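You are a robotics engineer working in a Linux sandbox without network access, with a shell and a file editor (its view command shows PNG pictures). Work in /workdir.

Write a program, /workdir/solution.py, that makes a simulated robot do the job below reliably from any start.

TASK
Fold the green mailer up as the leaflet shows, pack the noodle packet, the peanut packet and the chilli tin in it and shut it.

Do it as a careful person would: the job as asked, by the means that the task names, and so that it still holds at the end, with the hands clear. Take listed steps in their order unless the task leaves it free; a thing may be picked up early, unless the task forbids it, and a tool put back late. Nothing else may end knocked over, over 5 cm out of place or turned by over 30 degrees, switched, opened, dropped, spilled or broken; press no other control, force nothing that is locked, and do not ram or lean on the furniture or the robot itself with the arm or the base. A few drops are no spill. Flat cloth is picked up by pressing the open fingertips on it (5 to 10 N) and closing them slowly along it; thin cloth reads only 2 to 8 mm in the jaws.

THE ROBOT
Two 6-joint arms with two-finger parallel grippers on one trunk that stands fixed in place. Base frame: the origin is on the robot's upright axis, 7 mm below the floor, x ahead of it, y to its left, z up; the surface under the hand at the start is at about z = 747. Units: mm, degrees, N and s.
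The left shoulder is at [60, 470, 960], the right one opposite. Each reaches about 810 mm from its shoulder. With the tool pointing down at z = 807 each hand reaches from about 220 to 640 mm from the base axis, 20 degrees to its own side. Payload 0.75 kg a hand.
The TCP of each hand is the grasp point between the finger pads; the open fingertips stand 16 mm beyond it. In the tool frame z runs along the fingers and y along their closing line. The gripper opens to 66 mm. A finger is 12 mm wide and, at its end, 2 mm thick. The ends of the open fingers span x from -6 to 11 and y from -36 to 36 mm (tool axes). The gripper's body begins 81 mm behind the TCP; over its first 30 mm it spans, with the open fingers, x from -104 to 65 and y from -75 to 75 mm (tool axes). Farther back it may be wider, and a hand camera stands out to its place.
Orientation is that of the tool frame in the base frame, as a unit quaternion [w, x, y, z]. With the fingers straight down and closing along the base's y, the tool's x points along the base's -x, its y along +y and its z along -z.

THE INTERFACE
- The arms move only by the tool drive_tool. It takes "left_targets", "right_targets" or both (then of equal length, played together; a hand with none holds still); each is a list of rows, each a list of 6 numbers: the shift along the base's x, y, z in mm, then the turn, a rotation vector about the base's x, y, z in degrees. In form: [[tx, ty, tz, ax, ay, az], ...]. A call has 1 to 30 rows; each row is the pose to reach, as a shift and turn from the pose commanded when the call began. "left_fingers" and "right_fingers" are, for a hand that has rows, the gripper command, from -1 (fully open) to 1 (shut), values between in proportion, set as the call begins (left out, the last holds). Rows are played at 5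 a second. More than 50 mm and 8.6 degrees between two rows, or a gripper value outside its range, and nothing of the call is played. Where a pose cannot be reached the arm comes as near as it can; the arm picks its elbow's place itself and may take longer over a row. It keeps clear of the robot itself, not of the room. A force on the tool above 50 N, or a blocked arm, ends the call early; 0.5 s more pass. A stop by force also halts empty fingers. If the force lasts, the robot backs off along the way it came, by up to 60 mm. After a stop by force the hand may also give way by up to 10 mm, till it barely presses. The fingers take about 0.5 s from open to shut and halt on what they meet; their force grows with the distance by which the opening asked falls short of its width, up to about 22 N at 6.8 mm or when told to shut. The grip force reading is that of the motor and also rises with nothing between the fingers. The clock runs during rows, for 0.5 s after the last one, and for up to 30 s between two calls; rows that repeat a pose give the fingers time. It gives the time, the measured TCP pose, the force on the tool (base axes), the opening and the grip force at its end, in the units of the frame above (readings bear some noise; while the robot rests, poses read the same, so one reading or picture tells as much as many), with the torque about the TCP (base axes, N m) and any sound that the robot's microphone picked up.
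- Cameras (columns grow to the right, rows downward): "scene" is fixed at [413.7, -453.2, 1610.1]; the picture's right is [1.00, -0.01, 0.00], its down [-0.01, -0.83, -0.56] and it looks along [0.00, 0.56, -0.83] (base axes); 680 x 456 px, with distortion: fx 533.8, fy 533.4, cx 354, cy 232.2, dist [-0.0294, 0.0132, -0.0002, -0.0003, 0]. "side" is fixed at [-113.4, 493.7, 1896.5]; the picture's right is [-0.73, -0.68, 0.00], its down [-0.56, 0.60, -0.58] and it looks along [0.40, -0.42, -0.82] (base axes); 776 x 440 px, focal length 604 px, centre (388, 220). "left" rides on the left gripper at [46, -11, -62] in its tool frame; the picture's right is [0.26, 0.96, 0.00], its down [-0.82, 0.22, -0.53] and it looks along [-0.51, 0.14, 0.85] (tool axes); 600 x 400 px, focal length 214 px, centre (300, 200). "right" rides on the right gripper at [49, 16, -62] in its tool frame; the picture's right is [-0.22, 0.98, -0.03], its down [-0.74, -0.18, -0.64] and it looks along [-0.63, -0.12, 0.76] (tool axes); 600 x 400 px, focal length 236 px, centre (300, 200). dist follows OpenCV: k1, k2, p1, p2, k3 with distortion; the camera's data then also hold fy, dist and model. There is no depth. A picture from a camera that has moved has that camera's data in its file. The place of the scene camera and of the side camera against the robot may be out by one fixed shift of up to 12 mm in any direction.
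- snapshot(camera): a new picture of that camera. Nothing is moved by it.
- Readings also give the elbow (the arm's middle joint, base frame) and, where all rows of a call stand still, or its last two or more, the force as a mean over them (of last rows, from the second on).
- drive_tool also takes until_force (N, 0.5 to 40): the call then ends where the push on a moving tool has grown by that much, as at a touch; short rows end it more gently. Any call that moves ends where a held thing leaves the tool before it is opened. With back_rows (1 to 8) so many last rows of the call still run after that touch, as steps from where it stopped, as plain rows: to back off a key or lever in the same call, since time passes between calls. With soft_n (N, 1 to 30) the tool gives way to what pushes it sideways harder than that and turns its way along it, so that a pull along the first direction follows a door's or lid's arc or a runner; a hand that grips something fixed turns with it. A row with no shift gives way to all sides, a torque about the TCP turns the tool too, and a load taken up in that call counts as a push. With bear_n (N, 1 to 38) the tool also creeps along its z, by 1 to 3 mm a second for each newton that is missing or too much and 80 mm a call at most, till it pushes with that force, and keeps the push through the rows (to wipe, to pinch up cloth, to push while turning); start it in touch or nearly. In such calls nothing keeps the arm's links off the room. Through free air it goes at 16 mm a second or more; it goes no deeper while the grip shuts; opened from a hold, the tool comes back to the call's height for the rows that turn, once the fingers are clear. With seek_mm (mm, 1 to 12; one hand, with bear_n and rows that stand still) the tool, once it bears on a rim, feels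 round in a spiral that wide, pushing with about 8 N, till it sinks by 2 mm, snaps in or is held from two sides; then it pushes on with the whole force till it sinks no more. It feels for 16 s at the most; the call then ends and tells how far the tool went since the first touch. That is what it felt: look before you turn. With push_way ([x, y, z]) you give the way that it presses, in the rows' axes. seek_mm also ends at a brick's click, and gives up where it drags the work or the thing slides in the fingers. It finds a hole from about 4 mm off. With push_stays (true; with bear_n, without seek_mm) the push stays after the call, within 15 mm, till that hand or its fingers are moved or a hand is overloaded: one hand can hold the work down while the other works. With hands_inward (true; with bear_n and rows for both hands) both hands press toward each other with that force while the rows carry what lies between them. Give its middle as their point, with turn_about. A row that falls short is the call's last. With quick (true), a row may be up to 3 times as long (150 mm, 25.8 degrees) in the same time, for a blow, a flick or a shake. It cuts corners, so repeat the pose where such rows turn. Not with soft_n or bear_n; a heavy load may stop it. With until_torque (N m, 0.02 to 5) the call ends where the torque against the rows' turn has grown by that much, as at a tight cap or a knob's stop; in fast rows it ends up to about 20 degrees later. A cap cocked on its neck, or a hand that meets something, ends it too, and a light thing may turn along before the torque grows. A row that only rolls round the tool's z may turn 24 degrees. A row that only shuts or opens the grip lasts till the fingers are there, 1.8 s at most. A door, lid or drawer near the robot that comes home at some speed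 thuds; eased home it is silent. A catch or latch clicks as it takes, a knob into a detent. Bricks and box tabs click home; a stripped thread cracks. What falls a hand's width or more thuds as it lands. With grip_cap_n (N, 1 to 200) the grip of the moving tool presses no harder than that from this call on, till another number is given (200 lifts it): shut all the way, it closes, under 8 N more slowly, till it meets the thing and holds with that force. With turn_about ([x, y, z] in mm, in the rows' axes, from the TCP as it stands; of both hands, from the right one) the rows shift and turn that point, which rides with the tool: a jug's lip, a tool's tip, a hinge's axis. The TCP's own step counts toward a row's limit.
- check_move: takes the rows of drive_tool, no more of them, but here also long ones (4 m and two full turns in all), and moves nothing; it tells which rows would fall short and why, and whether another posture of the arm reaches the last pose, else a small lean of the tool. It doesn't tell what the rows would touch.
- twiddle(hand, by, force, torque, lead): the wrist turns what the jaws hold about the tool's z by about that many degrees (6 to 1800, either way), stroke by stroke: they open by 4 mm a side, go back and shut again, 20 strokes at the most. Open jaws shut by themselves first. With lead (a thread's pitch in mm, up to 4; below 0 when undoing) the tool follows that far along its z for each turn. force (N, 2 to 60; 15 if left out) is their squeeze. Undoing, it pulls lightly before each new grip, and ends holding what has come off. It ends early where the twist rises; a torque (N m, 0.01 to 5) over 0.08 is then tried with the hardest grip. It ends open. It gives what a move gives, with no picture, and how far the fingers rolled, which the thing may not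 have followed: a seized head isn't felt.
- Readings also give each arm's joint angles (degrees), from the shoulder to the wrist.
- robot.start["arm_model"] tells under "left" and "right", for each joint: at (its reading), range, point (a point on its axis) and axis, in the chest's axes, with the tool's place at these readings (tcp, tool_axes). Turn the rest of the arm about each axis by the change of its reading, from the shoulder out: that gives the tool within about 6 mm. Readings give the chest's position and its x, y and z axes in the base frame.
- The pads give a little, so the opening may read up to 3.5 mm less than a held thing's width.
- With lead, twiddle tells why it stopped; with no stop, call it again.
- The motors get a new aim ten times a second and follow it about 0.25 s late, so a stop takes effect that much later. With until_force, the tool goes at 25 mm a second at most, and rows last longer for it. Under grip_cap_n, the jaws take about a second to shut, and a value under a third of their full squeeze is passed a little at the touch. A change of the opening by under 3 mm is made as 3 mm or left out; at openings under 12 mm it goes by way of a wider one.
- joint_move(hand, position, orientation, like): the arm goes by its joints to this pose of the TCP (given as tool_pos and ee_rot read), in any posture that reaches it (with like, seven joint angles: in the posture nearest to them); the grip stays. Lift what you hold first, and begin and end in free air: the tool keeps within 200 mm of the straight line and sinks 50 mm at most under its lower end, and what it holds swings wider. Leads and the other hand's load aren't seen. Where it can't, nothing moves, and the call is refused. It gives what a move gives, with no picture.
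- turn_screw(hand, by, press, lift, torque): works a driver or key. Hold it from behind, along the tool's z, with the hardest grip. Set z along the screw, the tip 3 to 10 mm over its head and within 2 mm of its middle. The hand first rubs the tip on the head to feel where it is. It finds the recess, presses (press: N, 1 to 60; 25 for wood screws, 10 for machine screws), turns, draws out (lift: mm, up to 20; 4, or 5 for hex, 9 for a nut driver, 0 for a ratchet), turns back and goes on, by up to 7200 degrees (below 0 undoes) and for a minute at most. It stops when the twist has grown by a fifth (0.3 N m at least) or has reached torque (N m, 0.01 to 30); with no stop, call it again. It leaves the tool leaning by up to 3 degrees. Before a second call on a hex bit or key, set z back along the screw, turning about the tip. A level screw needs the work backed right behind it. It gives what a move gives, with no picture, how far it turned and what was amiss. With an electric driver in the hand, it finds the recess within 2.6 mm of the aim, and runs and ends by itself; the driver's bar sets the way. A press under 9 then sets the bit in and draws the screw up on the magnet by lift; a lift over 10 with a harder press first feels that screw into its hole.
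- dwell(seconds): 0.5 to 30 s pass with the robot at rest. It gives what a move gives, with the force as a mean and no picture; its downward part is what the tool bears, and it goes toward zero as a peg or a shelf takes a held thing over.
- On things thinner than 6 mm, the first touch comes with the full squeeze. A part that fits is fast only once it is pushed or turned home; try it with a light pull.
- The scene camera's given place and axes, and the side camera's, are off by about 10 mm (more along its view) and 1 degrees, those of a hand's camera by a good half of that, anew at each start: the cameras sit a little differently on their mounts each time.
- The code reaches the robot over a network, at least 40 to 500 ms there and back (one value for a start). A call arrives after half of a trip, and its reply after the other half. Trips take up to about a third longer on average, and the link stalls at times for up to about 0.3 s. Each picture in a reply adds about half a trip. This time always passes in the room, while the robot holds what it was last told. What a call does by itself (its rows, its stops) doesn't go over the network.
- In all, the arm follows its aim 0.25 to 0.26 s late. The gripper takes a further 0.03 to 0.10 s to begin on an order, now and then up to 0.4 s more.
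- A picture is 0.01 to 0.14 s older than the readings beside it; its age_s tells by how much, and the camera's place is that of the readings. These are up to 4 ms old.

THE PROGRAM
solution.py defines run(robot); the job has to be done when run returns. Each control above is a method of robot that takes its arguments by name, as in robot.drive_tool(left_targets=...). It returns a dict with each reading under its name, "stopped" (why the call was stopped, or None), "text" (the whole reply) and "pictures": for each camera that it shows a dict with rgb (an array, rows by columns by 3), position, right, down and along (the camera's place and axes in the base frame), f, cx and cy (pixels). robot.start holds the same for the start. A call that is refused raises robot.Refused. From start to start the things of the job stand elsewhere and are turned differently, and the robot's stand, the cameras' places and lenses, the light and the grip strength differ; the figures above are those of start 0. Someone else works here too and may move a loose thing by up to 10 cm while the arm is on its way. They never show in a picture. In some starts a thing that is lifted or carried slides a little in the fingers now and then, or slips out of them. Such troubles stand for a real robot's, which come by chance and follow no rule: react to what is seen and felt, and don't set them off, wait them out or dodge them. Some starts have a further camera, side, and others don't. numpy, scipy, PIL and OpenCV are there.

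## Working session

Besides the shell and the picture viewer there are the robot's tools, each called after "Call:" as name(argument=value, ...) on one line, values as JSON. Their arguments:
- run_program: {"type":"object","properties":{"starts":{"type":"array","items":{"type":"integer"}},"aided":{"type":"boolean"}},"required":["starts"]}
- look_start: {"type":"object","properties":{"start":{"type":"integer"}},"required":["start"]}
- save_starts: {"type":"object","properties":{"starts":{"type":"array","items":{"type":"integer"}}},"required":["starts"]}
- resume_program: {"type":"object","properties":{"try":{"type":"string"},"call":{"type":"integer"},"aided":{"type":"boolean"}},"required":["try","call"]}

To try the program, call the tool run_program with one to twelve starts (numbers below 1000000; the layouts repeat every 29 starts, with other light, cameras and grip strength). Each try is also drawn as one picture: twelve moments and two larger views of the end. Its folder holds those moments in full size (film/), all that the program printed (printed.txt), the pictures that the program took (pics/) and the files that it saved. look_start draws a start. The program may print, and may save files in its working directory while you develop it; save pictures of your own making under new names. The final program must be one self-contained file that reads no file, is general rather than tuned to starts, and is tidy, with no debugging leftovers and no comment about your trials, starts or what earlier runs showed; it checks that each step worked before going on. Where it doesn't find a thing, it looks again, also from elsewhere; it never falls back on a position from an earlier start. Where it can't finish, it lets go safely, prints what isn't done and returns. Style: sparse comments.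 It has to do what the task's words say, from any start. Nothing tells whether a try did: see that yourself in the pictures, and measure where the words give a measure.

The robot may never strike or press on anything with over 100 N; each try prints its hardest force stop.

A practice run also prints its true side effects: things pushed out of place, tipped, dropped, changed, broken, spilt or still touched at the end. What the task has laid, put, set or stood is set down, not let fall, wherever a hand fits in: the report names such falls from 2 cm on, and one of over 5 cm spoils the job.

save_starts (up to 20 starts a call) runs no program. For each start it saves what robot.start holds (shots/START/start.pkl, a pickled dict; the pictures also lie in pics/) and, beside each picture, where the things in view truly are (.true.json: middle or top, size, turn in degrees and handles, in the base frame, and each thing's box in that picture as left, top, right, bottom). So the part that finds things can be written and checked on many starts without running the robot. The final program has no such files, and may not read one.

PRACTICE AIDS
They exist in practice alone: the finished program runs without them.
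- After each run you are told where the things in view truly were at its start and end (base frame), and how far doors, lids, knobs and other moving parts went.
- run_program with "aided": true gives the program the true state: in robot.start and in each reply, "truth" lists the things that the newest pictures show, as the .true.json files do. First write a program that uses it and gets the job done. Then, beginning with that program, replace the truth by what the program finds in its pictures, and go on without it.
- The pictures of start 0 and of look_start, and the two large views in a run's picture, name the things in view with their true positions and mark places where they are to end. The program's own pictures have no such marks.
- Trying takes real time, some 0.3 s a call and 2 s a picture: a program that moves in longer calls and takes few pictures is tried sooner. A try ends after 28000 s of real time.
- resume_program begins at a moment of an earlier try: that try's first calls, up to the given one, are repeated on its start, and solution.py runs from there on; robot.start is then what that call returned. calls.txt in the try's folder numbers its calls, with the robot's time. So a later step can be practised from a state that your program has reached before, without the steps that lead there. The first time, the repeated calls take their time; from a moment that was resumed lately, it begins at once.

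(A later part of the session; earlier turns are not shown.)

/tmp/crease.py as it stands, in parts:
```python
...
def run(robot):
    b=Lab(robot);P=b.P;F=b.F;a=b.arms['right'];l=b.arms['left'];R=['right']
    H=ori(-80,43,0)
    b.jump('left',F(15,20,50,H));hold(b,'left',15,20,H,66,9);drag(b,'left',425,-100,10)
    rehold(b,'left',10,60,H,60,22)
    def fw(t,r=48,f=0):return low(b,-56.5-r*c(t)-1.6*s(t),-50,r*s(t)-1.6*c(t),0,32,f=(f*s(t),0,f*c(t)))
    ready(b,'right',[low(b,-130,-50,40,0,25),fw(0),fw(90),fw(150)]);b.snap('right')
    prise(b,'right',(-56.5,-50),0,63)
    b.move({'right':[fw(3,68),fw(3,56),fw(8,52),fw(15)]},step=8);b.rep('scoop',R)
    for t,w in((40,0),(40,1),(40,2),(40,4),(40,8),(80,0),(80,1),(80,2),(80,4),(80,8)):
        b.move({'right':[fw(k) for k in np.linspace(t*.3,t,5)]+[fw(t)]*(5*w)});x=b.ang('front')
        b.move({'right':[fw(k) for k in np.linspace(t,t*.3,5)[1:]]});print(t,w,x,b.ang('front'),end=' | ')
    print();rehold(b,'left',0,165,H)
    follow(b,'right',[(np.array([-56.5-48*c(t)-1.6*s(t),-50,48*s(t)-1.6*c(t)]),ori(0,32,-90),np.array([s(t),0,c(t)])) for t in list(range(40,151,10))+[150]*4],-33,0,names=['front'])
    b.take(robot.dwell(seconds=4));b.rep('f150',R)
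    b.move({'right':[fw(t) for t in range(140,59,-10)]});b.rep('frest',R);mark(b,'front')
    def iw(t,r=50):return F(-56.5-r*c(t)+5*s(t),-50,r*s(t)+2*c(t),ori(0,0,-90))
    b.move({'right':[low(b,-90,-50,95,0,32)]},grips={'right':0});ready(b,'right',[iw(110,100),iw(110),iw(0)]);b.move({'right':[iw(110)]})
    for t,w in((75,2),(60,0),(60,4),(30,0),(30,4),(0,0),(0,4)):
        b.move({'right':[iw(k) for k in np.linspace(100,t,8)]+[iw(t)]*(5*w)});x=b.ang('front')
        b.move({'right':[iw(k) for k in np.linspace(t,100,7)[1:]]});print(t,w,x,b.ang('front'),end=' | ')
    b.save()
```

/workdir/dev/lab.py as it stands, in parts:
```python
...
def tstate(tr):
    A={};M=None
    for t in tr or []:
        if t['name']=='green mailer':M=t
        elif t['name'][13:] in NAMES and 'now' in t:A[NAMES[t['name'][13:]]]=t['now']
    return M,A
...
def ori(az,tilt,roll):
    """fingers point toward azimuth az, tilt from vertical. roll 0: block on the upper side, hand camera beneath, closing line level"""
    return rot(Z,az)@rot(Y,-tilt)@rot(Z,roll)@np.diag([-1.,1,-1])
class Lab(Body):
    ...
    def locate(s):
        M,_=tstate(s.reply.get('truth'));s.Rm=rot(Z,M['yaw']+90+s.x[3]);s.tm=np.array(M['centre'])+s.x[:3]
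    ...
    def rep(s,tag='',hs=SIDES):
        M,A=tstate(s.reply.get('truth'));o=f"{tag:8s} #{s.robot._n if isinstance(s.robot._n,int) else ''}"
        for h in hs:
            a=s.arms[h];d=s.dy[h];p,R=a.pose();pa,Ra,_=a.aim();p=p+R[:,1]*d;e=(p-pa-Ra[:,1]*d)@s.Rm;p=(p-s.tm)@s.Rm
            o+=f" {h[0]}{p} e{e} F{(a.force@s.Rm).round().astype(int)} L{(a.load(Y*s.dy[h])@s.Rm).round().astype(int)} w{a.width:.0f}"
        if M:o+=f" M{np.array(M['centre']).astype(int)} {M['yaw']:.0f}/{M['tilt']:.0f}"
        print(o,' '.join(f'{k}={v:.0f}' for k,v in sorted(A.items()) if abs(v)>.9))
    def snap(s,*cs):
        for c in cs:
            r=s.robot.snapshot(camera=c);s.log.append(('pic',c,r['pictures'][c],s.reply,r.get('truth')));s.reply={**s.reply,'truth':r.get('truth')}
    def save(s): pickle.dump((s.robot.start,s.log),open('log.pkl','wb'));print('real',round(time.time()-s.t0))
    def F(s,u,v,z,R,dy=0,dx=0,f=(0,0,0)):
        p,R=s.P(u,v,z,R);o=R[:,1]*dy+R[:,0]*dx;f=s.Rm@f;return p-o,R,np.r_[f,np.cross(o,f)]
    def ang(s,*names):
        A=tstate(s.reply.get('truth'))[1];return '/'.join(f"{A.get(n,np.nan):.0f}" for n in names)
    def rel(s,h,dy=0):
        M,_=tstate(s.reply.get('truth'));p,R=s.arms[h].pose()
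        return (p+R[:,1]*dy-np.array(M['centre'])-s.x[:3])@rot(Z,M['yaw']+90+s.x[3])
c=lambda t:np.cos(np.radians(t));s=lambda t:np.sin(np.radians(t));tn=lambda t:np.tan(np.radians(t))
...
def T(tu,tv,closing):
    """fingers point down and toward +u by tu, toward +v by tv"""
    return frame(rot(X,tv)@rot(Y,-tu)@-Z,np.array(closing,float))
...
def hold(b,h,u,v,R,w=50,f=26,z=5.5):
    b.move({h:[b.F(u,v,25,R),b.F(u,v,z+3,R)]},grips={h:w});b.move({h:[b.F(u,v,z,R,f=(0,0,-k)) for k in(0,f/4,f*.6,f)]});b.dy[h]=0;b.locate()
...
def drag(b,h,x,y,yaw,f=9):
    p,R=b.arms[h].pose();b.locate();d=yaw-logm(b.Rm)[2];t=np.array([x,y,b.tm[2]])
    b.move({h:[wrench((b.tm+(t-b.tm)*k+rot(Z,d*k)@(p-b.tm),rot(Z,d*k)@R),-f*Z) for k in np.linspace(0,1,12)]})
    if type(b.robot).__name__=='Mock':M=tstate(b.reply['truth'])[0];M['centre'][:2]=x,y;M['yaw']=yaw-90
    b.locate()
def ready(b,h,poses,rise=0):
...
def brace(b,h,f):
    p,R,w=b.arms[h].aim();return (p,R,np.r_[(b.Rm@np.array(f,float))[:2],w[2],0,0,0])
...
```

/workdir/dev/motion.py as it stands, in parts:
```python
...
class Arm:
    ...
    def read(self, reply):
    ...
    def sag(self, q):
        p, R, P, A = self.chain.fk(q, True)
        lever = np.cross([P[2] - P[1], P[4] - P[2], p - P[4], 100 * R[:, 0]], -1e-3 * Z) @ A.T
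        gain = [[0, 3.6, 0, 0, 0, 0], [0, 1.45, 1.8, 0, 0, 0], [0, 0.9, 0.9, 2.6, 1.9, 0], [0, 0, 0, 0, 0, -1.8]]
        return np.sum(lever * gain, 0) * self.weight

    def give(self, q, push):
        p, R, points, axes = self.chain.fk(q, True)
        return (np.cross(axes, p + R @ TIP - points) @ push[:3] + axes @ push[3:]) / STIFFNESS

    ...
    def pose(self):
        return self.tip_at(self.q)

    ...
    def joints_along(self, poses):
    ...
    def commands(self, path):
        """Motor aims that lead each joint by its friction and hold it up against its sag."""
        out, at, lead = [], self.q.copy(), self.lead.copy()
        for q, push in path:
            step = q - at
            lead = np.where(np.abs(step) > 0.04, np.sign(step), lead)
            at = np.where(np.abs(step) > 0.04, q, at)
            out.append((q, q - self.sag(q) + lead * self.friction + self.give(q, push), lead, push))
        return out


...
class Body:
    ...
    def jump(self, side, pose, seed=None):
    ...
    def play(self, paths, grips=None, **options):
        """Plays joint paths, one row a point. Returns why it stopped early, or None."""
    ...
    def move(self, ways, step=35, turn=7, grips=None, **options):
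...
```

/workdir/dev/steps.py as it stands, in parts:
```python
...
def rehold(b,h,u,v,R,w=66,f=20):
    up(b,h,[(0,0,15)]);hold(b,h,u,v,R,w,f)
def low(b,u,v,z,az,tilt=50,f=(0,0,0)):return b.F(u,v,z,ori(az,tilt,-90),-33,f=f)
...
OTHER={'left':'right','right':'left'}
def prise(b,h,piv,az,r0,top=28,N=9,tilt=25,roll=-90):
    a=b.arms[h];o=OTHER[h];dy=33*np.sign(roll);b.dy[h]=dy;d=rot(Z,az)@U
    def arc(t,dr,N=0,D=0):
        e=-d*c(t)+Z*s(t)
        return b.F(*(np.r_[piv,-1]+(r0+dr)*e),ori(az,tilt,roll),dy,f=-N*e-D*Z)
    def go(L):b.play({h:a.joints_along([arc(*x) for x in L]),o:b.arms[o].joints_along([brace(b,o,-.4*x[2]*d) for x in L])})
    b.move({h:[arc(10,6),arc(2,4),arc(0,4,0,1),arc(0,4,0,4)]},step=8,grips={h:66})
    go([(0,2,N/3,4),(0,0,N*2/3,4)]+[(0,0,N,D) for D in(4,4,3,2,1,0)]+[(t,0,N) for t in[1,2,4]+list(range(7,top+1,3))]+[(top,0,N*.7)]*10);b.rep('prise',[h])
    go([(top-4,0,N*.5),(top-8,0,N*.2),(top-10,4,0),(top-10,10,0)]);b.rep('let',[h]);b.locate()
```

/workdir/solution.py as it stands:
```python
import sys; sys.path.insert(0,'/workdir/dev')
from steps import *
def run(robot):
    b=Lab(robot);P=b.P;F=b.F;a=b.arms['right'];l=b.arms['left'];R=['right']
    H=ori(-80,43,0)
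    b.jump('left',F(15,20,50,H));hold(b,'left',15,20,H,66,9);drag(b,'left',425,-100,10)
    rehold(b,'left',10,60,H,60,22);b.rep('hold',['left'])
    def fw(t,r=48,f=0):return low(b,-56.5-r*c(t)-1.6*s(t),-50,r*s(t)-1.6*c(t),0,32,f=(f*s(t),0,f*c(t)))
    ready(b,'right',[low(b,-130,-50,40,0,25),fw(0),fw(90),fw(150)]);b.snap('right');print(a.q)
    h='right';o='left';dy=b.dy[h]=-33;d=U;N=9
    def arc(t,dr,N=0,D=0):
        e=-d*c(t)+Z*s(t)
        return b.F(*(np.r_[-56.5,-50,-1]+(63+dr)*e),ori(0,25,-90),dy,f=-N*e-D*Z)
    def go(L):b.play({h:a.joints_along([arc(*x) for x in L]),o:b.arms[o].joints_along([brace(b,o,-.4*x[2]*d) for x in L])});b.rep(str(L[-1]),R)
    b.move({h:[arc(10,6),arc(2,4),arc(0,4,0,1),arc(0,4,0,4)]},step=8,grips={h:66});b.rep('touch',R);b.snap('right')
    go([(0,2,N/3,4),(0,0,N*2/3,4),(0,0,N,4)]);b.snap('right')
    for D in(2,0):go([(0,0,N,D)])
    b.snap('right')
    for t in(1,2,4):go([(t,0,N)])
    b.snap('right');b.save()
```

Call:
run_program(starts=[0], aided=true)

```text
start 0: the program ran to its end; ended at 27 s after 22 calls; force stops 0; side effects: kit box is still touched; kit box front is still touched; picture: runs/028_start0/film.png
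truly, at the start (base frame, mm): green mailer middle [368.0, -96.0, 749.0], turned -99.0 degrees; noodle packet middle [299.0, 245.0, 764.0], turned 94.0 degrees; green mailer inside top [372.0, -96.0, 750.0], turned -99.0 degrees; peanut packet middle [365.0, 238.0, 764.0], turned 97.0 degrees; chilli tin middle [504.0, 223.0, 764.0], turned 102.0 degrees; small goods board middle [394.0, 239.0, 751.0], turned -87.0 degrees; green mailer front wall middle [282.0, -81.0, 749.0], turned to 0.0 degrees (shut 90.0, open 0.0); green mailer left front ear middle [302.0, 32.0, 749.0], turned to -0.0 degrees (shut 90.0, open 0.0); green mailer left inner wall middle [400.0, 96.0, 749.0], turned to 0.0 degrees (shut 90.0, open 0.0); green mailer left outer wall middle [389.0, 28.0, 749.0], turned to -0.0 degrees (shut 90.0, open 0.0); green mailer left wall top middle [394.0, 62.0, 749.0], turned to 0.0 degrees (shut 90.0, open 0.0); green mailer right front ear middle [264.0, -195.0, 749.0], turned to -0.0 degrees (shut 90.0, open 0.0); green mailer right outer wall middle [348.0, -219.0, 749.0], turned to -0.0 degrees (shut 90.0, open 0.0); green mailer back wall middle [455.0, -110.0, 749.0], turned to -0.0 degrees (shut 90.0, open 0.0); green mailer left back ear middle [472.0, 3.0, 749.0], turned to 0.0 degrees (shut 90.0, open 0.0); green mailer right wall top middle [342.0, -253.0, 749.0], turned to 0.0 degrees (shut 90.0, open 0.0)
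truly, at the end (base frame, mm): green mailer middle [418.0, -102.0, 749.0], turned -80.0 degrees; noodle packet middle [299.0, 245.0, 764.0], turned 94.0 degrees; green mailer inside top [421.0, -101.0, 750.0], turned -80.0 degrees; peanut packet middle [365.0, 238.0, 764.0], turned 97.0 degrees; chilli tin middle [504.0, 223.0, 764.0], turned 102.0 degrees; green mailer front wall middle [331.0, -117.0, 751.0], turned to 3.7 degrees (shut 90.0, open 0.0); green mailer left outer wall middle [395.0, 21.0, 749.0], turned to 0.0 degrees (shut 90.0, open 0.0); green mailer right front ear middle [353.0, -230.0, 751.0], turned to 0.0 degrees (shut 90.0, open 0.0); green mailer left back ear middle [482.0, 27.0, 749.0], turned to 0.0 degrees (shut 90.0, open 0.0); green mailer left wall top middle [389.0, 56.0, 749.0], turned to -0.0 degrees (shut 90.0, open 0.0); green mailer back wall middle [504.0, -86.0, 749.0], turned to 0.0 degrees (shut 90.0, open 0.0); green mailer left front ear middle [312.0, -4.0, 751.0], turned to 0.0 degrees (shut 90.0, open 0.0); green mailer right outer wall middle [440.0, -225.0, 749.0], turned to 0.1 degrees (shut 90.0, open 0.0); green mailer left inner wall middle [383.0, 89.0, 749.0], turned to -0.0 degrees (shut 90.0, open 0.0); green mailer right wall top middle [446.0, -259.0, 749.0], turned to -0.0 degrees (shut 90.0, open 0.0); green mailer left lid wing middle [570.0, 33.0, 749.0], turned to 0.0 degrees (shut 90.0, open 0.0)
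truly, parts that move: green mailer front wall turns from 90 (shut) to 0 (open) degrees: 0 at the start, 0 to 3.7 on the way, 3.7 at the end; green mailer left front ear turns from 90 (shut) to 0 (open) degrees: -0 at the start, -0 to -0 on the way, 0 at the end; green mailer left inner wall turns from 90 (shut) to 0 (open) degrees: 0 at the start, 0 to 0 on the way, -0 at the end; green mailer left outer wall turns from 90 (shut) to 0 (open) degrees: -0 at the start, -0 to -0 on the way, 0 at the end; green mailer left wall top turns from 90 (shut) to 0 (open) degrees: 0 at the start, 0 to 0 on the way, -0 at the end; green mailer right front ear turns from 90 (shut) to 0 (open) degrees: -0 at the start, -0 to -0 on the way, 0 at the end; green mailer right outer wall turns from 90 (shut) to 0 (open) degrees: -0 at the start, -0 to 0.1 on the way, 0.1 at the end; green mailer back wall turns from 90 (shut) to 0 (open) degrees: -0 at the start, -0 to -0 on the way, 0 at the end
hold     #8 l[12.2 57.7  6. ] e[ 1.6 -0.2  0.5] F[-1  4 32] L[ -3   6 -23] w60 M[ 416 -102  749] -81/0 
[ 57.4  16.5 124.1 141.9 -30.1  -5.6]
touch    #13 r[-123.6  -49.4    0.1] e[-0.1  0.7  1.1] F[-7 -5 15] L[ 0 -1 -4] w66 M[ 416 -102  749] -81/0 
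(0, 0, 9, 4) #15 r[-122.6  -49.5    0.1] e[-3.1  0.5  1.1] F[-19  -5  16] L[14  3 -8] w66 M[ 416 -102  749] -80/0 
(0, 0, 9, 2) #17 r[-117.   -50.6    0.2] e[ 2.4 -0.6  1.2] F[-11  -4   7] L[ 8  0 -2] w66 M[ 417 -102  749] -80/0 
(0, 0, 9, 0) #18 r[-116.6  -50.5    0.1] e[ 2.8 -0.5  1.1] F[-6  1  9] L[ 3 -3  0] w66 M[ 417 -102  749] -80/0 
(1, 0, 9) #20 r[-116.9  -50.9    1.3] e[ 2.6 -0.9  1.2] F[-1  5 -7] L[8 0 1] w66 M[ 417 -102  749] -80/0 front=1
(2, 0, 9) #21 r[-116.7  -51.     3. ] e[ 2.7 -1.   1.8] F[-2  5 -8] L[ 8  1 -1] w66 M[ 417 -102  749] -80/0 front=2
(4, 0, 9) #22 r[-116.2  -51.1    4.2] e[ 3.1 -1.1  0.8] F[-1  4 -7] L[ 6 -1  0] w66 M[ 418 -102  749] -80/0 front=4
real 61
```

```bash
cd /workdir && python3 - <<'EOF'
s=open('dev/steps.py').read()
s=s.replace("""    go([(0,2,N/3,4),(0,0,N*2/3,4)]+[(0,0,N,D) for D in(4,4,3,2,1,0)]+[(t,0,N) for t in[1,2,4]+list(range(7,top+1,3))]+[(top,0,N*.7)]*10);b.rep('prise',[h])""",
"""    go([(0,4-k*4,N*k,4) for k in np.linspace(.15,1,10)]+[(0,0,N,D) for D in np.linspace(4,0,14)]);b.rep('dock',[h])
    p,R=a.pose();q=(p+R[:,1]*dy-b.tm)@b.Rm;piv=np.array(piv)+((q[:2]-piv)@d[:2]+r0)*d[:2]
    go([(t,0,N) for t in[0,.7,1.4,2.5,4]+list(range(7,top+1,3))]+[(top,0,N*.7)]*10);b.rep('prise',[h])""")
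open('dev/steps.py','w').write(s)
s=open('/tmp/crease.py').read()
s=s.replace("0,63)\n","0,63)\n    if float(b.ang('front'))<3:return\n")
open('solution.py','w').write(s)
EOF
./mk
```

```text
ok 15
```

Call:
run_program(starts=[0], aided=true)

```text
start 0: the program ran to its end; ended at 33 s after 15 calls; force stops 0; side effects: kit box is still touched; picture: runs/029_start0/film.png
truly, at the start (base frame, mm): green mailer middle [368.0, -96.0, 749.0], turned -99.0 degrees; noodle packet middle [299.0, 245.0, 764.0], turned 94.0 degrees; green mailer inside top [372.0, -96.0, 750.0], turned -99.0 degrees; peanut packet middle [365.0, 238.0, 764.0], turned 97.0 degrees; chilli tin middle [504.0, 223.0, 764.0], turned 102.0 degrees; small goods board middle [394.0, 239.0, 751.0], turned -87.0 degrees; green mailer front wall middle [282.0, -81.0, 749.0], turned to 0.0 degrees (shut 90.0, open 0.0); green mailer left front ear middle [302.0, 32.0, 749.0], turned to -0.0 degrees (shut 90.0, open 0.0); green mailer left inner wall middle [400.0, 96.0, 749.0], turned to 0.0 degrees (shut 90.0, open 0.0); green mailer left outer wall middle [389.0, 28.0, 749.0], turned to -0.0 degrees (shut 90.0, open 0.0); green mailer left wall top middle [394.0, 62.0, 749.0], turned to 0.0 degrees (shut 90.0, open 0.0); green mailer right front ear middle [264.0, -195.0, 749.0], turned to -0.0 degrees (shut 90.0, open 0.0); green mailer right outer wall middle [348.0, -219.0, 749.0], turned to -0.0 degrees (shut 90.0, open 0.0); green mailer back wall middle [455.0, -110.0, 749.0], turned to -0.0 degrees (shut 90.0, open 0.0); green mailer left back ear middle [472.0, 3.0, 749.0], turned to 0.0 degrees (shut 90.0, open 0.0); green mailer right wall top middle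 [342.0, -253.0, 749.0], turned to 0.0 degrees (shut 90.0, open 0.0)
truly, at the end (base frame, mm): green mailer middle [419.0, -101.0, 749.0], turned -78.0 degrees; noodle packet middle [299.0, 245.0, 764.0], turned 94.0 degrees; green mailer inside top [423.0, -101.0, 750.0], turned -78.0 degrees; peanut packet middle [365.0, 238.0, 764.0], turned 97.0 degrees; chilli tin middle [504.0, 223.0, 764.0], turned 102.0 degrees; green mailer left outer wall middle [393.0, 21.0, 749.0], turned to 0.0 degrees (shut 90.0, open 0.0); green mailer front wall middle [333.0, -120.0, 749.0], turned to 0.3 degrees (shut 90.0, open 0.0); green mailer right front ear middle [358.0, -232.0, 749.0], turned to 0.0 degrees (shut 90.0, open 0.0); green mailer left back ear middle [480.0, 29.0, 749.0], turned to 0.0 degrees (shut 90.0, open 0.0); green mailer left wall top middle [386.0, 55.0, 749.0], turned to -0.0 degrees (shut 90.0, open 0.0); green mailer back wall middle [505.0, -83.0, 749.0], turned to 0.0 degrees (shut 90.0, open 0.0); green mailer left front ear middle [310.0, -7.0, 749.0], turned to 0.0 degrees (shut 90.0, open 0.0); green mailer left inner wall middle [378.0, 88.0, 749.0], turned to -0.0 degrees (shut 90.0, open 0.0); green mailer right outer wall middle [445.0, -224.0, 749.0], turned to 0.1 degrees (shut 90.0, open 0.0); green mailer right wall top middle [453.0, -258.0, 749.0], turned to -0.0 degrees (shut 90.0, open 0.0); green mailer left lid wing middle [568.0, 38.0, 749.0], turned to 0.0 degrees (shut 90.0, open 0.0)
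truly, parts that move: green mailer front wall turns from 90 (shut) to 0 (open) degrees: 0 at the start, 0 to 0.3 on the way, 0.3 at the end; green mailer left front ear turns from 90 (shut) to 0 (open) degrees: -0 at the start, -0 to -0 on the way, 0 at the end; green mailer left inner wall turns from 90 (shut) to 0 (open) degrees: 0 at the start, 0 to 0 on the way, -0 at the end; green mailer left outer wall turns from 90 (shut) to 0 (open) degrees: -0 at the start, -0 to -0 on the way, 0 at the end; green mailer left wall top turns from 90 (shut) to 0 (open) degrees: 0 at the start, 0 to 0 on the way, -0 at the end; green mailer right front ear turns from 90 (shut) to 0 (open) degrees: -0 at the start, -0 to -0 on the way, 0 at the end; green mailer right outer wall turns from 90 (shut) to 0 (open) degrees: -0 at the start, -0 to 0.2 on the way, 0.1 at the end; green mailer back wall turns from 90 (shut) to 0 (open) degrees: -0 at the start, -0 to -0 on the way, 0 at the end
dock     #14 r[-115.7  -50.3    0.1] e[ 3.8 -0.3  1.1] F[-12  -2   4] L[7 0 0] w66 M[ 418 -102  749] -79/0 
prise    #15 r[-99.  -57.1  29.7] e[ 9.2 -7.1  1.2] F[ 1 -1 -4] L[ 0  2 -2] w66 M[ 419 -101  749] -78/0 
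let      #16 r[-121.4  -49.9   22.1] e[0.7 0.1 0.5] F[ 4  4 -4] L[-2 -1  1] w66 M[ 419 -101  749] -78/0
```

```bash
cd /workdir && cat > solution.py <<'EOF'
import sys,os; sys.path.insert(0,'/workdir/dev')
from steps import *
def run(robot):
    b=Lab(robot);P=b.P;F=b.F;a=b.arms['right'];l=b.arms['left'];R=['right']
    H=ori(-80,43,0)
    b.jump('left',F(15,20,50,H));hold(b,'left',15,20,H,66,9);drag(b,'left',420,-100,5)
    rehold(b,'left',20,20,H,60,24)
    h='right';o='left';dy=b.dy[h]=-33;d=U
    def arc(t,dr,N=0,D=0):
        e=-d*c(t)+Z*s(t)
        return b.F(*(np.r_[-56.5,-35,0]+(63+dr)*e),T(tu,tv,rot(Z,yw)@U),dy,f=-N*e-D*Z)
    def at():
        q=b.rel(h,dy);A=tstate(b.reply.get('truth'))[1];return f"[{q[0]+119.5:.1f} {q[2]:.1f}]{A['front']:.1f}"
    def go(L):b.play({h:a.joints_along([arc(*x) for x in L]),o:b.arms[o].joints_along([brace(b,o,-.4*x[2]*d) for x in L])});print('|',at(),end=' ')
    tu,tv,yw=25,0,0
    ready(b,'right',[arc(30,10),arc(0,0)]);b.snap('right');print(a.q)
    for tu,tv,yw,N in((25,0,0,6),(25,0,0,13),(8,0,0,6),(8,0,0,13),(10,15,15,6),(10,15,15,13),(25,15,15,6),(25,15,15,13),(0,15,15,9)):
        b.locate();print(tu,tv,yw,N,end=' ');ready(b,'right',[arc(15,8),arc(0,0)])
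        b.move({h:[arc(2,3),arc(0,3,0,1),arc(0,3,0,4)]},step=8,grips={h:66});print(at(),end=' ')
        go([(0,3-k*3,N*k,4) for k in np.linspace(.25,1,5)]+[(0,0,N,D) for D in np.linspace(4,0,10)])
        go([(t,0,N) for t in(0,.7,1.4,2.5,4,7)]);print()
        b.move({h:[arc(7,0),arc(7,6),arc(16,6),arc(16,-8),arc(3,-8,0,4),arc(16,-8)]},step=12)
    b.save()
EOF
sed -i 's/A\[.front.\]/A.get("front",0)/' solution.py; ./mk
```

```text
ok 58
```

Call:
run_program(starts=[0], aided=true)

```text
start 0: the program ran to its end; ended at 124 s after 60 calls; force stops 0; side effects: kit box is still touched; picture: runs/030_start0/film.png
truly, at the start (base frame, mm): green mailer middle [368.0, -96.0, 749.0], turned -99.0 degrees; noodle packet middle [299.0, 245.0, 764.0], turned 94.0 degrees; green mailer inside top [372.0, -96.0, 750.0], turned -99.0 degrees; peanut packet middle [365.0, 238.0, 764.0], turned 97.0 degrees; chilli tin middle [504.0, 223.0, 764.0], turned 102.0 degrees; small goods board middle [394.0, 239.0, 751.0], turned -87.0 degrees; green mailer front wall middle [282.0, -81.0, 749.0], turned to 0.0 degrees (shut 90.0, open 0.0); green mailer left front ear middle [302.0, 32.0, 749.0], turned to -0.0 degrees (shut 90.0, open 0.0); green mailer left inner wall middle [400.0, 96.0, 749.0], turned to 0.0 degrees (shut 90.0, open 0.0); green mailer left outer wall middle [389.0, 28.0, 749.0], turned to -0.0 degrees (shut 90.0, open 0.0); green mailer left wall top middle [394.0, 62.0, 749.0], turned to 0.0 degrees (shut 90.0, open 0.0); green mailer right front ear middle [264.0, -195.0, 749.0], turned to -0.0 degrees (shut 90.0, open 0.0); green mailer right outer wall middle [348.0, -219.0, 749.0], turned to -0.0 degrees (shut 90.0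, open 0.0); green mailer back wall middle [455.0, -110.0, 749.0], turned to -0.0 degrees (shut 90.0, open 0.0); green mailer left back ear middle [472.0, 3.0, 749.0], turned to 0.0 degrees (shut 90.0, open 0.0); green mailer right wall top middle [342.0, -253.0, 749.0], turned to 0.0 degrees (shut 90.0, open 0.0)
truly, at the end (base frame, mm): green mailer middle [426.0, -99.0, 749.0], turned -76.0 degrees; noodle packet middle [299.0, 245.0, 764.0], turned 94.0 degrees; green mailer inside top [430.0, -98.0, 750.0], turned -76.0 degrees; peanut packet middle [365.0, 238.0, 764.0], turned 97.0 degrees; chilli tin middle [504.0, 223.0, 764.0], turned 102.0 degrees; green mailer front wall middle [341.0, -120.0, 749.0], turned to 0.0 degrees (shut 90.0, open 0.0); green mailer back wall middle [511.0, -77.0, 749.0], turned to 0.0 degrees (shut 90.0, open 0.0); green mailer right front ear middle [370.0, -232.0, 749.0], turned to 0.0 degrees (shut 90.0, open 0.0); green mailer left outer wall middle [395.0, 22.0, 749.0], turned to 0.2 degrees (shut 90.0, open 0.0); green mailer left back ear middle [481.0, 34.0, 749.0], turned to 0.1 degrees (shut 90.0, open 0.0); green mailer right outer wall middle [456.0, -220.0, 749.0], turned to 0.1 degrees (shut 90.0, open 0.0); green mailer left front ear middle [313.0, -9.0, 749.0], turned to 0.0 degrees (shut 90.0, open 0.0); green mailer left wall top middle [386.0, 56.0, 749.0], turned to 0.1 degrees (shut 90.0, open 0.0); green mailer right wall top middle [465.0, -254.0, 749.0], turned to -0.1 degrees (shut 90.0, open 0.0); green mailer right back ear middle [538.0, -189.0, 749.0], turned to 0.0 degrees (shut 90.0, open 0.0); green mailer lid middle [595.0, -56.0, 749.0], turned to 0.0 degrees (shut 90.0, open 0.0)
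truly, parts that move: green mailer front wall turns from 90 (shut) to 0 (open) degrees: 0 at the start, 0 to 6.9 on the way, 0 at the end; green mailer left front ear turns from 90 (shut) to 0 (open) degrees: -0 at the start, -0 to -0 on the way, 0 at the end; green mailer left inner wall turns from 90 (shut) to 0 (open) degrees: 0 at the start, 0 to 0 on the way, 0 at the end; green mailer left outer wall turns from 90 (shut) to 0 (open) degrees: -0 at the start, -0 to 0.2 on the way, 0.2 at the end; green mailer left wall top turns from 90 (shut) to 0 (open) degrees: 0 at the start, 0 to 0.1 on the way, 0.1 at the end; green mailer right front ear turns from 90 (shut) to 0 (open) degrees: -0 at the start, -0 to -0 on the way, 0 at the end; green mailer right outer wall turns from 90 (shut) to 0 (open) degrees: -0 at the start, -0 to 0.2 on the way, 0.1 at the end; green mailer back wall turns from 90 (shut) to 0 (open) degrees: -0 at the start, -0 to -0 on the way, 0 at the end
[ 60.6  20.6 117.9 143.4 -34.8  -0.6]
25 0 0 6 [-3.2 0.1]0.0 | [0.2 0.3]0.0 | [9.7 10.1]1.0 
25 0 0 13 [-3.8 0.3]0.0 | [0.1 0.7]0.2 | [1.0 8.0]6.9 
8 0 0 6 [-1.3 -0.5]0.0 | [0.9 -0.4]0.1 | [0.9 6.6]6.2 
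8 0 0 13 [-3.2 -0.5]0.0 | [0.4 -0.3]0.1 | [0.9 6.7]6.3 
10 15 15 6 [-1.5 0.9]0.0 | [-0.8 1.1]0.0 | [-0.8 5.7]4.4 
10 15 15 13 [-2.9 0.8]-0.0 | [-1.2 1.7]0.5 | [-0.3 7.3]5.3 
25 15 15 6    ready right room 28 pitch 7
[-0.6 1.0]-0.0 | [-0.8 1.1]0.0 | [9.9 11.9]1.0 
25 15 15 13    ready right room 29 pitch 7
[-1.8 1.1]0.0 | [-0.6 1.7]0.4 | [12.4 15.0]0.7 
0 15 15 9 [-2.5 0.8]0.0 | [0.1 1.0]0.2 | [-0.6 6.4]5.0 
real 282
```

```bash
cd /workdir && python3 - <<'EOF'
s=open('dev/steps.py').read()
s=s.replace("top=28,N=9,tilt=25","top=34,N=8,tilt=6").replace("np.r_[piv,-1]","np.r_[piv,-.5]")
s=s.replace("np.linspace(.15,1,10)]+[(0,0,N,D) for D in np.linspace(4,0,14)]","np.linspace(.2,1,6)]+[(0,0,N,D) for D in np.linspace(4,0,10)]")
open('dev/steps.py','w').write(s)
s=open('/tmp/crease.py').read()
s=s.replace("0,63)\n","0,63)\n    if float(b.ang('front'))<3 and type(robot).__name__!='Mock':return\n    b.move({'right':[low(b,-130,-50,50,0,6)]});ready(b,'right',[low(b,-130,-50,50,0,32),fw(0),fw(90),fw(150)])\n")
s=s.replace("[low(b,-130,-50,40,0,25),fw(0),fw(90),fw(150)]","[low(b,-130,-50,40,0,6)]")
open('solution.py','w').write(s)
EOF
./mk
```

```text
ok 72
```

Call:
run_program(starts=[0], aided=true)

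```text
start 0: the program ran to its end; ended at 26 s after 13 calls; force stops 0; side effects: kit box is still touched; picture: runs/031_start0/film.png
truly, at the start (base frame, mm): green mailer middle [368.0, -96.0, 749.0], turned -99.0 degrees; noodle packet middle [299.0, 245.0, 764.0], turned 94.0 degrees; green mailer inside top [372.0, -96.0, 750.0], turned -99.0 degrees; peanut packet middle [365.0, 238.0, 764.0], turned 97.0 degrees; chilli tin middle [504.0, 223.0, 764.0], turned 102.0 degrees; small goods board middle [394.0, 239.0, 751.0], turned -87.0 degrees; green mailer front wall middle [282.0, -81.0, 749.0], turned to 0.0 degrees (shut 90.0, open 0.0); green mailer left front ear middle [302.0, 32.0, 749.0], turned to -0.0 degrees (shut 90.0, open 0.0); green mailer left inner wall middle [400.0, 96.0, 749.0], turned to 0.0 degrees (shut 90.0, open 0.0); green mailer left outer wall middle [389.0, 28.0, 749.0], turned to -0.0 degrees (shut 90.0, open 0.0); green mailer left wall top middle [394.0, 62.0, 749.0], turned to 0.0 degrees (shut 90.0, open 0.0); green mailer right front ear middle [264.0, -195.0, 749.0], turned to -0.0 degrees (shut 90.0, open 0.0); green mailer right outer wall middle [348.0, -219.0, 749.0], turned to -0.0 degrees (shut 90.0, open 0.0); green mailer back wall middle [455.0, -110.0, 749.0], turned to -0.0 degrees (shut 90.0, open 0.0); green mailer left back ear middle [472.0, 3.0, 749.0], turned to 0.0 degrees (shut 90.0, open 0.0); green mailer right wall top middle [342.0, -253.0, 749.0], turned to 0.0 degrees (shut 90.0, open 0.0)
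truly, at the end (base frame, mm): green mailer middle [417.0, -103.0, 749.0], turned -80.0 degrees; noodle packet middle [299.0, 245.0, 764.0], turned 94.0 degrees; green mailer inside top [421.0, -103.0, 750.0], turned -80.0 degrees; peanut packet middle [365.0, 238.0, 764.0], turned 97.0 degrees; chilli tin middle [504.0, 223.0, 764.0], turned 102.0 degrees; green mailer left outer wall middle [395.0, 20.0, 749.0], turned to 0.0 degrees (shut 90.0, open 0.0); green mailer front wall middle [330.0, -118.0, 749.0], turned to 0.0 degrees (shut 90.0, open 0.0); green mailer right front ear middle [351.0, -231.0, 749.0], turned to 0.0 degrees (shut 90.0, open 0.0); green mailer left back ear middle [483.0, 25.0, 749.0], turned to 0.0 degrees (shut 90.0, open 0.0); green mailer left wall top middle [389.0, 54.0, 749.0], turned to -0.0 degrees (shut 90.0, open 0.0); green mailer back wall middle [504.0, -88.0, 749.0], turned to 0.0 degrees (shut 90.0, open 0.0); green mailer left front ear middle [312.0, -5.0, 749.0], turned to 0.0 degrees (shut 90.0, open 0.0); green mailer right outer wall middle [438.0, -226.0, 749.0], turned to 0.1 degrees (shut 90.0, open 0.0); green mailer left inner wall middle [384.0, 88.0, 749.0], turned to -0.0 degrees (shut 90.0, open 0.0); green mailer right wall top middle [444.0, -261.0, 749.0], turned to -0.0 degrees (shut 90.0, open 0.0); green mailer left lid wing middle [571.0, 30.0, 749.0], turned to 0.0 degrees (shut 90.0, open 0.0)
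truly, parts that move: green mailer front wall turns from 90 (shut) to 0 (open) degrees: 0 at the start, 0 to 0.4 on the way, 0 at the end; green mailer left front ear turns from 90 (shut) to 0 (open) degrees: -0 at the start, -0 to -0 on the way, 0 at the end; green mailer left inner wall turns from 90 (shut) to 0 (open) degrees: 0 at the start, 0 to 0 on the way, -0 at the end; green mailer left outer wall turns from 90 (shut) to 0 (open) degrees: -0 at the start, -0 to -0 on the way, 0 at the end; green mailer left wall top turns from 90 (shut) to 0 (open) degrees: 0 at the start, 0 to 0 on the way, -0 at the end; green mailer right front ear turns from 90 (shut) to 0 (open) degrees: -0 at the start, -0 to -0 on the way, 0 at the end; green mailer right outer wall turns from 90 (shut) to 0 (open) degrees: -0 at the start, -0 to 0.2 on the way, 0.1 at the end; green mailer back wall turns from 90 (shut) to 0 (open) degrees: -0 at the start, -0 to -0 on the way, 0 at the end
dock     #12 r[-116.5  -53.    -0.1] e[ 3.  -2.9  0.4] F[-10  -3   2] L[10  4 -7] w66 M[ 418 -103  749] -80/0 
prise    #13 r[-97.8 -55.8  35. ] e[ 7.9 -5.7  0.3] F[-2  0 -5] L[ 3  3 -7] w66 M[ 418 -103  749] -80/0 
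let      #14 r[-119.8  -50.    29. ] e[ 0.4  0.1 -0.2] F[ 6  5 -3] L[-1 -1  3] w66 M[ 417 -103  749] -80/0
```

```bash
cd /workdir && python3 - <<'EOF'
s=open('dev/motion.py').read()
s=s.replace("""        out, at, lead = [], self.q.copy(), self.lead.copy()
        for q, push in path:
            step = q - at
            lead = np.where(np.abs(step) > 0.04, np.sign(step), lead)
            at = np.where(np.abs(step) > 0.04, q, at)
            out.append((q, q - self.sag(q) + lead * self.friction + self.give(q, push), lead, push))""",
"""        out, lead = [], self.lead
        at = self.q_aim + self.give(self.q_aim, self.push) if self.push.any() else self.q
        for q, push in path:
            free = q + self.give(q, push)
            moves = np.abs(free - at) > 0.04
            lead, at = np.where(moves, np.sign(free - at), lead), np.where(moves, free, at)
            out.append((q, free - self.sag(q) + lead * self.friction, lead, push))""")
open('dev/motion.py','w').write(s)
EOF
cat > solution.py <<'EOF'
import sys,os; sys.path.insert(0,'/workdir/dev')
from steps import *
def run(robot):
    b=Lab(robot);P=b.P;F=b.F;a=b.arms['right'];l=b.arms['left'];R=['right']
    H=ori(-80,43,0)
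    b.jump('left',F(15,20,50,H));hold(b,'left',15,20,H,66,9);drag(b,'left',420,-100,5);b.rep('drag',['left'])
    rehold(b,'left',10,60,H,60,22);b.rep('hold',['left'])
    h='right';o='left';dy=b.dy[h]=-33;d=U
    def arc(t,dr,N=0,D=0):
        e=-d*c(t)+Z*s(t)
        return b.F(*(np.r_[-56.5,-45,0]+63*e-dr*d),T(tu,tv,U),dy,f=-N*e-D*Z)
    def at():
        q=b.rel(h,-a.width/2);A=tstate(b.reply.get('truth'))[1];return f"[{q[0]+119.5:.1f} {q[2]:.1f}]w{a.width:.1f} g{b.reply['right_grip_force']:.0f} {A.get('front',0):.1f}"
    def go(L,**k):b.play({h:a.joints_along([arc(*x) for x in L])},**k);print('|',at(),end=' ')
    tu,tv=8,0
    ready(b,'right',[arc(30,10),arc(0,0)]);b.snap('right');print(a.q)
    for tu,tv,cap in((8,0,3),(8,0,2),(8,0,5),(8,15,3),(15,0,3),(4,0,3)):
        b.locate();print(tu,tv,cap,end=' ');ready(b,'right',[arc(15,8),arc(0,0)]);N=1.5*cap
        b.move({h:[arc(2,4),arc(0,4,0,1),arc(0,4,0,3)]},step=8,grips={h:66},grip_cap_n=200);print(at(),end=' ')
        go([(0,4,N*k,3) for k in np.linspace(.25,1,4)]+[(0,4,N,D) for D in np.linspace(3,1,5)],grips={h:36},grip_cap_n=cap)
        go([(t,4,N) for t in(0,.7,1.4,2.5,4,7,10,13)]);print()
        b.move({h:[arc(7,6),arc(20,6),arc(20,-8),arc(3,-8,0,4),arc(16,-8)]},step=12,grips={h:66})
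    b.rep();b.save()
EOF
./mk
```

```text
ok 39
```

Call:
run_program(starts=[0], aided=true)

```text
start 0: the program ran to its end; ended at 72 s after 39 calls; force stops 0; side effects: kit box is still touched; picture: runs/032_start0/film.png
truly, at the start (base frame, mm): green mailer middle [368.0, -96.0, 749.0], turned -99.0 degrees; noodle packet middle [299.0, 245.0, 764.0], turned 94.0 degrees; green mailer inside top [372.0, -96.0, 750.0], turned -99.0 degrees; peanut packet middle [365.0, 238.0, 764.0], turned 97.0 degrees; chilli tin middle [504.0, 223.0, 764.0], turned 102.0 degrees; small goods board middle [394.0, 239.0, 751.0], turned -87.0 degrees; green mailer front wall middle [282.0, -81.0, 749.0], turned to 0.0 degrees (shut 90.0, open 0.0); green mailer left front ear middle [302.0, 32.0, 749.0], turned to -0.0 degrees (shut 90.0, open 0.0); green mailer left inner wall middle [400.0, 96.0, 749.0], turned to 0.0 degrees (shut 90.0, open 0.0); green mailer left outer wall middle [389.0, 28.0, 749.0], turned to -0.0 degrees (shut 90.0, open 0.0); green mailer left wall top middle [394.0, 62.0, 749.0], turned to 0.0 degrees (shut 90.0, open 0.0); green mailer right front ear middle [264.0, -195.0, 749.0], turned to -0.0 degrees (shut 90.0, open 0.0); green mailer right outer wall middle [348.0, -219.0, 749.0], turned to -0.0 degrees (shut 90.0, open 0.0); green mailer back wall middle [455.0, -110.0, 749.0], turned to -0.0 degrees (shut 90.0, open 0.0); green mailer left back ear middle [472.0, 3.0, 749.0], turned to 0.0 degrees (shut 90.0, open 0.0); green mailer right wall top middle [342.0, -253.0, 749.0], turned to 0.0 degrees (shut 90.0, open 0.0)
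truly, at the end (base frame, mm): green mailer middle [425.0, -97.0, 749.0], turned -82.0 degrees; noodle packet middle [299.0, 245.0, 764.0], turned 94.0 degrees; green mailer inside top [429.0, -97.0, 750.0], turned -82.0 degrees; peanut packet middle [365.0, 238.0, 764.0], turned 97.0 degrees; chilli tin middle [504.0, 223.0, 764.0], turned 102.0 degrees; green mailer front wall middle [338.0, -110.0, 749.0], turned to 0.3 degrees (shut 90.0, open 0.0); green mailer left outer wall middle [407.0, 27.0, 749.0], turned to 0.0 degrees (shut 90.0, open 0.0); green mailer right front ear middle [355.0, -223.0, 749.0], turned to 0.0 degrees (shut 90.0, open 0.0); green mailer left back ear middle [494.0, 29.0, 749.0], turned to 0.0 degrees (shut 90.0, open 0.0); green mailer left wall top middle [402.0, 61.0, 749.0], turned to -0.0 degrees (shut 90.0, open 0.0); green mailer back wall middle [512.0, -85.0, 749.0], turned to 0.0 degrees (shut 90.0, open 0.0); green mailer left front ear middle [322.0, 4.0, 749.0], turned to 0.0 degrees (shut 90.0, open 0.0); green mailer right outer wall middle [443.0, -221.0, 749.0], turned to 0.0 degrees (shut 90.0, open 0.0); green mailer left inner wall middle [397.0, 95.0, 749.0], turned to -0.0 degrees (shut 90.0, open 0.0); green mailer right wall top middle [448.0, -255.0, 749.0], turned to 0.0 degrees (shut 90.0, open 0.0); green mailer left lid wing middle [583.0, 32.0, 749.0], turned to 0.0 degrees (shut 90.0, open 0.0)
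truly, parts that move: green mailer front wall turns from 90 (shut) to 0 (open) degrees: 0 at the start, 0 to 13.1 on the way, 0.3 at the end; green mailer left front ear turns from 90 (shut) to 0 (open) degrees: -0 at the start, -0 to -0 on the way, 0 at the end; green mailer left inner wall turns from 90 (shut) to 0 (open) degrees: 0 at the start, 0 to 0 on the way, -0 at the end; green mailer left outer wall turns from 90 (shut) to 0 (open) degrees: -0 at the start, -0 to 0.1 on the way, 0 at the end; green mailer left wall top turns from 90 (shut) to 0 (open) degrees: 0 at the start, 0 to 0 on the way, -0 at the end; green mailer right front ear turns from 90 (shut) to 0 (open) degrees: -0 at the start, -0 to -0 on the way, 0 at the end; green mailer right outer wall turns from 90 (shut) to 0 (open) degrees: -0 at the start, -0 to 0.2 on the way, 0 at the end; green mailer back wall turns from 90 (shut) to 0 (open) degrees: -0 at the start, -0 to -0 on the way, 0 at the end
drag     #5 l[14.8 20.   5.9] e[-3.4 -3.4 -0.2] F[-4  5 14] L[-1  4 -7] w66 M[ 415 -101  749] -84/0 
hold     #8 l[11.3 59.8  6. ] e[1.5 0.8 0.5] F[-1  4 30] L[  0  -1 -22] w60 M[ 415 -100  749] -84/0 
[ 51.   24.  110.6  -5.8  39.5 142.5]
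8 0 3 [-4.7 -0.5]w66.0 g0 0.0 | [0.9 1.0]w56.3 g3 0.7 | [18.4 19.0]w39.8 g0 0.2 
8 0 2 [-4.6 -0.5]w66.0 g0 0.2 | [0.3 1.0]w59.8 g1 0.4 | [14.4 17.5]w40.5 g0 1.3 
8 0 5 [-4.3 -0.6]w66.0 g0 1.1 | [1.0 1.4]w55.4 g4 2.6 | [1.9 12.8]w44.7 g3 13.1 
8 15 3 [-4.3 1.0]w65.3 g0 0.1 | [0.9 2.7]w58.3 g3 0.3 | [16.5 18.4]w44.9 g0 0.1 
15 0 3 [-4.4 -0.3]w65.8 g0 0.0 | [0.3 1.7]w55.9 g3 0.2 | [15.5 19.8]w41.8 g0 0.0 
4 0 3 [-4.8 -0.8]w65.6 g0 0.0 | [0.5 0.7]w58.3 g3 0.4 | [16.3 17.7]w44.9 g0 0.3 
         #40 l[10.2 60.2  5.9] e[8.7 3.3 0.4] F[ 0  5 31] L[ -3   2 -19] w60 r[-109.2  -44.4   17.6] e[-0.1  0.7  0.2] F[ 1  2 -5] L[ 2  1 -4] w66 M[425 -97 749] -82/0 
real 154
```

```bash
cd /workdir && python3 - <<'EOF'
s=open('solution.py').read()
s=s.replace("""        go([(0,4,N*k,3) for k in np.linspace(.25,1,4)]+[(0,4,N,D) for D in np.linspace(3,1,5)],grips={h:36},grip_cap_n=cap)
""","""        go([(0,4,2,D) for D in (3,2,1,1,1,3,6,9,12,12)],grips={h:36},grip_cap_n=2)
        go([(0,4,N,D) for D in (12,10,8,6,4,3,2)],grips={h:36},grip_cap_n=cap)
        go([(t,4,N) for t in(0,.7,1.4,2.5)])
""").replace("(0,.7,1.4,2.5,4,7,10,13)","(4,7,10,13)").replace("(8,0,2),","(8,0,4),")
open('solution.py','w').write(s)
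EOF
```

```text
(no output)
```

Call:
run_program(starts=[0], aided=true)

```text
start 0: the program ran to its end; ended at 88 s after 51 calls; force stops 0; side effects: kit box is still touched; picture: runs/033_start0/film.png
truly, at the start (base frame, mm): green mailer middle [368.0, -96.0, 749.0], turned -99.0 degrees; noodle packet middle [299.0, 245.0, 764.0], turned 94.0 degrees; green mailer inside top [372.0, -96.0, 750.0], turned -99.0 degrees; peanut packet middle [365.0, 238.0, 764.0], turned 97.0 degrees; chilli tin middle [504.0, 223.0, 764.0], turned 102.0 degrees; small goods board middle [394.0, 239.0, 751.0], turned -87.0 degrees; green mailer front wall middle [282.0, -81.0, 749.0], turned to 0.0 degrees (shut 90.0, open 0.0); green mailer left front ear middle [302.0, 32.0, 749.0], turned to -0.0 degrees (shut 90.0, open 0.0); green mailer left inner wall middle [400.0, 96.0, 749.0], turned to 0.0 degrees (shut 90.0, open 0.0); green mailer left outer wall middle [389.0, 28.0, 749.0], turned to -0.0 degrees (shut 90.0, open 0.0); green mailer left wall top middle [394.0, 62.0, 749.0], turned to 0.0 degrees (shut 90.0, open 0.0); green mailer right front ear middle [264.0, -195.0, 749.0], turned to -0.0 degrees (shut 90.0, open 0.0); green mailer right outer wall middle [348.0, -219.0, 749.0], turned to -0.0 degrees (shut 90.0, open 0.0); green mailer back wall middle [455.0, -110.0, 749.0], turned to -0.0 degrees (shut 90.0, open 0.0); green mailer left back ear middle [472.0, 3.0, 749.0], turned to 0.0 degrees (shut 90.0, open 0.0); green mailer right wall top middle [342.0, -253.0, 749.0], turned to 0.0 degrees (shut 90.0, open 0.0)
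truly, at the end (base frame, mm): green mailer middle [428.0, -96.0, 749.0], turned -81.0 degrees; noodle packet middle [299.0, 245.0, 764.0], turned 94.0 degrees; green mailer inside top [432.0, -96.0, 750.0], turned -81.0 degrees; peanut packet middle [365.0, 238.0, 764.0], turned 97.0 degrees; chilli tin middle [504.0, 223.0, 764.0], turned 102.0 degrees; green mailer front wall middle [342.0, -110.0, 749.0], turned to 0.0 degrees (shut 90.0, open 0.0); green mailer left outer wall middle [408.0, 27.0, 749.0], turned to 0.0 degrees (shut 90.0, open 0.0); green mailer right front ear middle [361.0, -224.0, 749.0], turned to 0.0 degrees (shut 90.0, open 0.0); green mailer left back ear middle [495.0, 31.0, 749.0], turned to 0.0 degrees (shut 90.0, open 0.0); green mailer left wall top middle [402.0, 62.0, 749.0], turned to -0.0 degrees (shut 90.0, open 0.0); green mailer back wall middle [515.0, -82.0, 749.0], turned to -0.0 degrees (shut 90.0, open 0.0); green mailer left front ear middle [324.0, 3.0, 749.0], turned to 0.0 degrees (shut 90.0, open 0.0); green mailer right outer wall middle [448.0, -220.0, 749.0], turned to 0.0 degrees (shut 90.0, open 0.0); green mailer left inner wall middle [397.0, 95.0, 749.0], turned to -0.0 degrees (shut 90.0, open 0.0); green mailer right wall top middle [454.0, -254.0, 749.0], turned to -0.0 degrees (shut 90.0, open 0.0); green mailer right inner wall middle [459.0, -288.0, 749.0], turned to -0.0 degrees (shut 90.0, open 0.0)
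truly, parts that move: green mailer front wall turns from 90 (shut) to 0 (open) degrees: 0 at the start, 0 to 11.8 on the way, 0 at the end; green mailer left front ear turns from 90 (shut) to 0 (open) degrees: -0 at the start, -0 to -0 on the way, 0 at the end; green mailer left inner wall turns from 90 (shut) to 0 (open) degrees: 0 at the start, 0 to 0 on the way, -0 at the end; green mailer left outer wall turns from 90 (shut) to 0 (open) degrees: -0 at the start, -0 to -0 on the way, 0 at the end; green mailer left wall top turns from 90 (shut) to 0 (open) degrees: 0 at the start, 0 to 0 on the way, -0 at the end; green mailer right front ear turns from 90 (shut) to 0 (open) degrees: -0 at the start, -0 to -0 on the way, 0 at the end; green mailer right outer wall turns from 90 (shut) to 0 (open) degrees: -0 at the start, -0 to 0.2 on the way, 0 at the end; green mailer back wall turns from 90 (shut) to 0 (open) degrees: -0 at the start, -0 to -0 on the way, -0 at the end
drag     #5 l[14.  21.   5.9] e[-3.5 -3.7 -0.2] F[-5  7 15] L[-1  4 -8] w66 M[ 415 -102  749] -84/0 
hold     #8 l[10.8 58.6  6. ] e[1.1 0.6 0.5] F[-3  5 33] L[  2  -3 -28] w60 M[ 415 -100  749] -84/0 
[ 51.   24.  110.5  -6.   39.5 142.7]
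8 0 3 [-4.2 -0.4]w65.8 g0 0.0 | [0.3 -0.8]w51.7 g1 0.0 | [1.4 -0.1]w49.1 g3 0.4 | [0.6 1.8]w49.1 g3 2.1 | [11.7 16.8]w47.7 g0 0.0 
8 0 4 [-4.4 -0.4]w65.8 g0 0.0 | [0.5 -0.7]w50.4 g3 0.0 | [1.1 -0.4]w48.0 g3 0.1 | [1.1 3.2]w48.0 g3 3.3 | [2.3 11.9]w47.7 g3 11.5 
8 0 5 [-4.7 -0.6]w66.0 g0 0.0 | [1.1 -0.6]w53.0 g2 0.0 | [0.5 0.1]w49.9 g4 0.5 | [1.1 2.6]w49.9 g4 2.7 | [1.8 12.7]w48.0 g3 11.4 
8 15 3 [-4.9 1.0]w66.0 g0 0.0 | [1.0 0.9]w49.3 g1 -0.0 | [0.8 1.2]w46.6 g4 0.1 | [0.8 2.4]w46.6 g3 0.1 | [20.5 19.2]w35.2 g0 0.0 
15 0 3 [-4.7 -0.4]w66.0 g0 0.0 | [0.8 -0.6]w44.9 g0 0.0 | [0.6 0.2]w39.4 g4 0.4 | [0.6 2.3]w39.4 g3 2.3 | [2.0 12.7]w38.9 g3 11.8 
4 0 3 [-4.4 -0.8]w66.0 g0 0.1 | [0.7 -0.9]w51.7 g2 0.0 | [0.8 -0.4]w52.4 g3 0.4 | [1.3 2.2]w51.9 g3 2.5 | [2.0 10.3]w52.1 g2 10.0 
         #52 l[10.  59.2  6. ] e[10.7  3.8  0.5] F[ 0  5 33] L[ -1  -2 -22] w60 r[-109.3  -45.3   16.7] e[-0.2 -0.2 -0.7] F[-1  0 -4] L[ 2  2 -4] w66 M[428 -96 749] -81/0 
real 199
```

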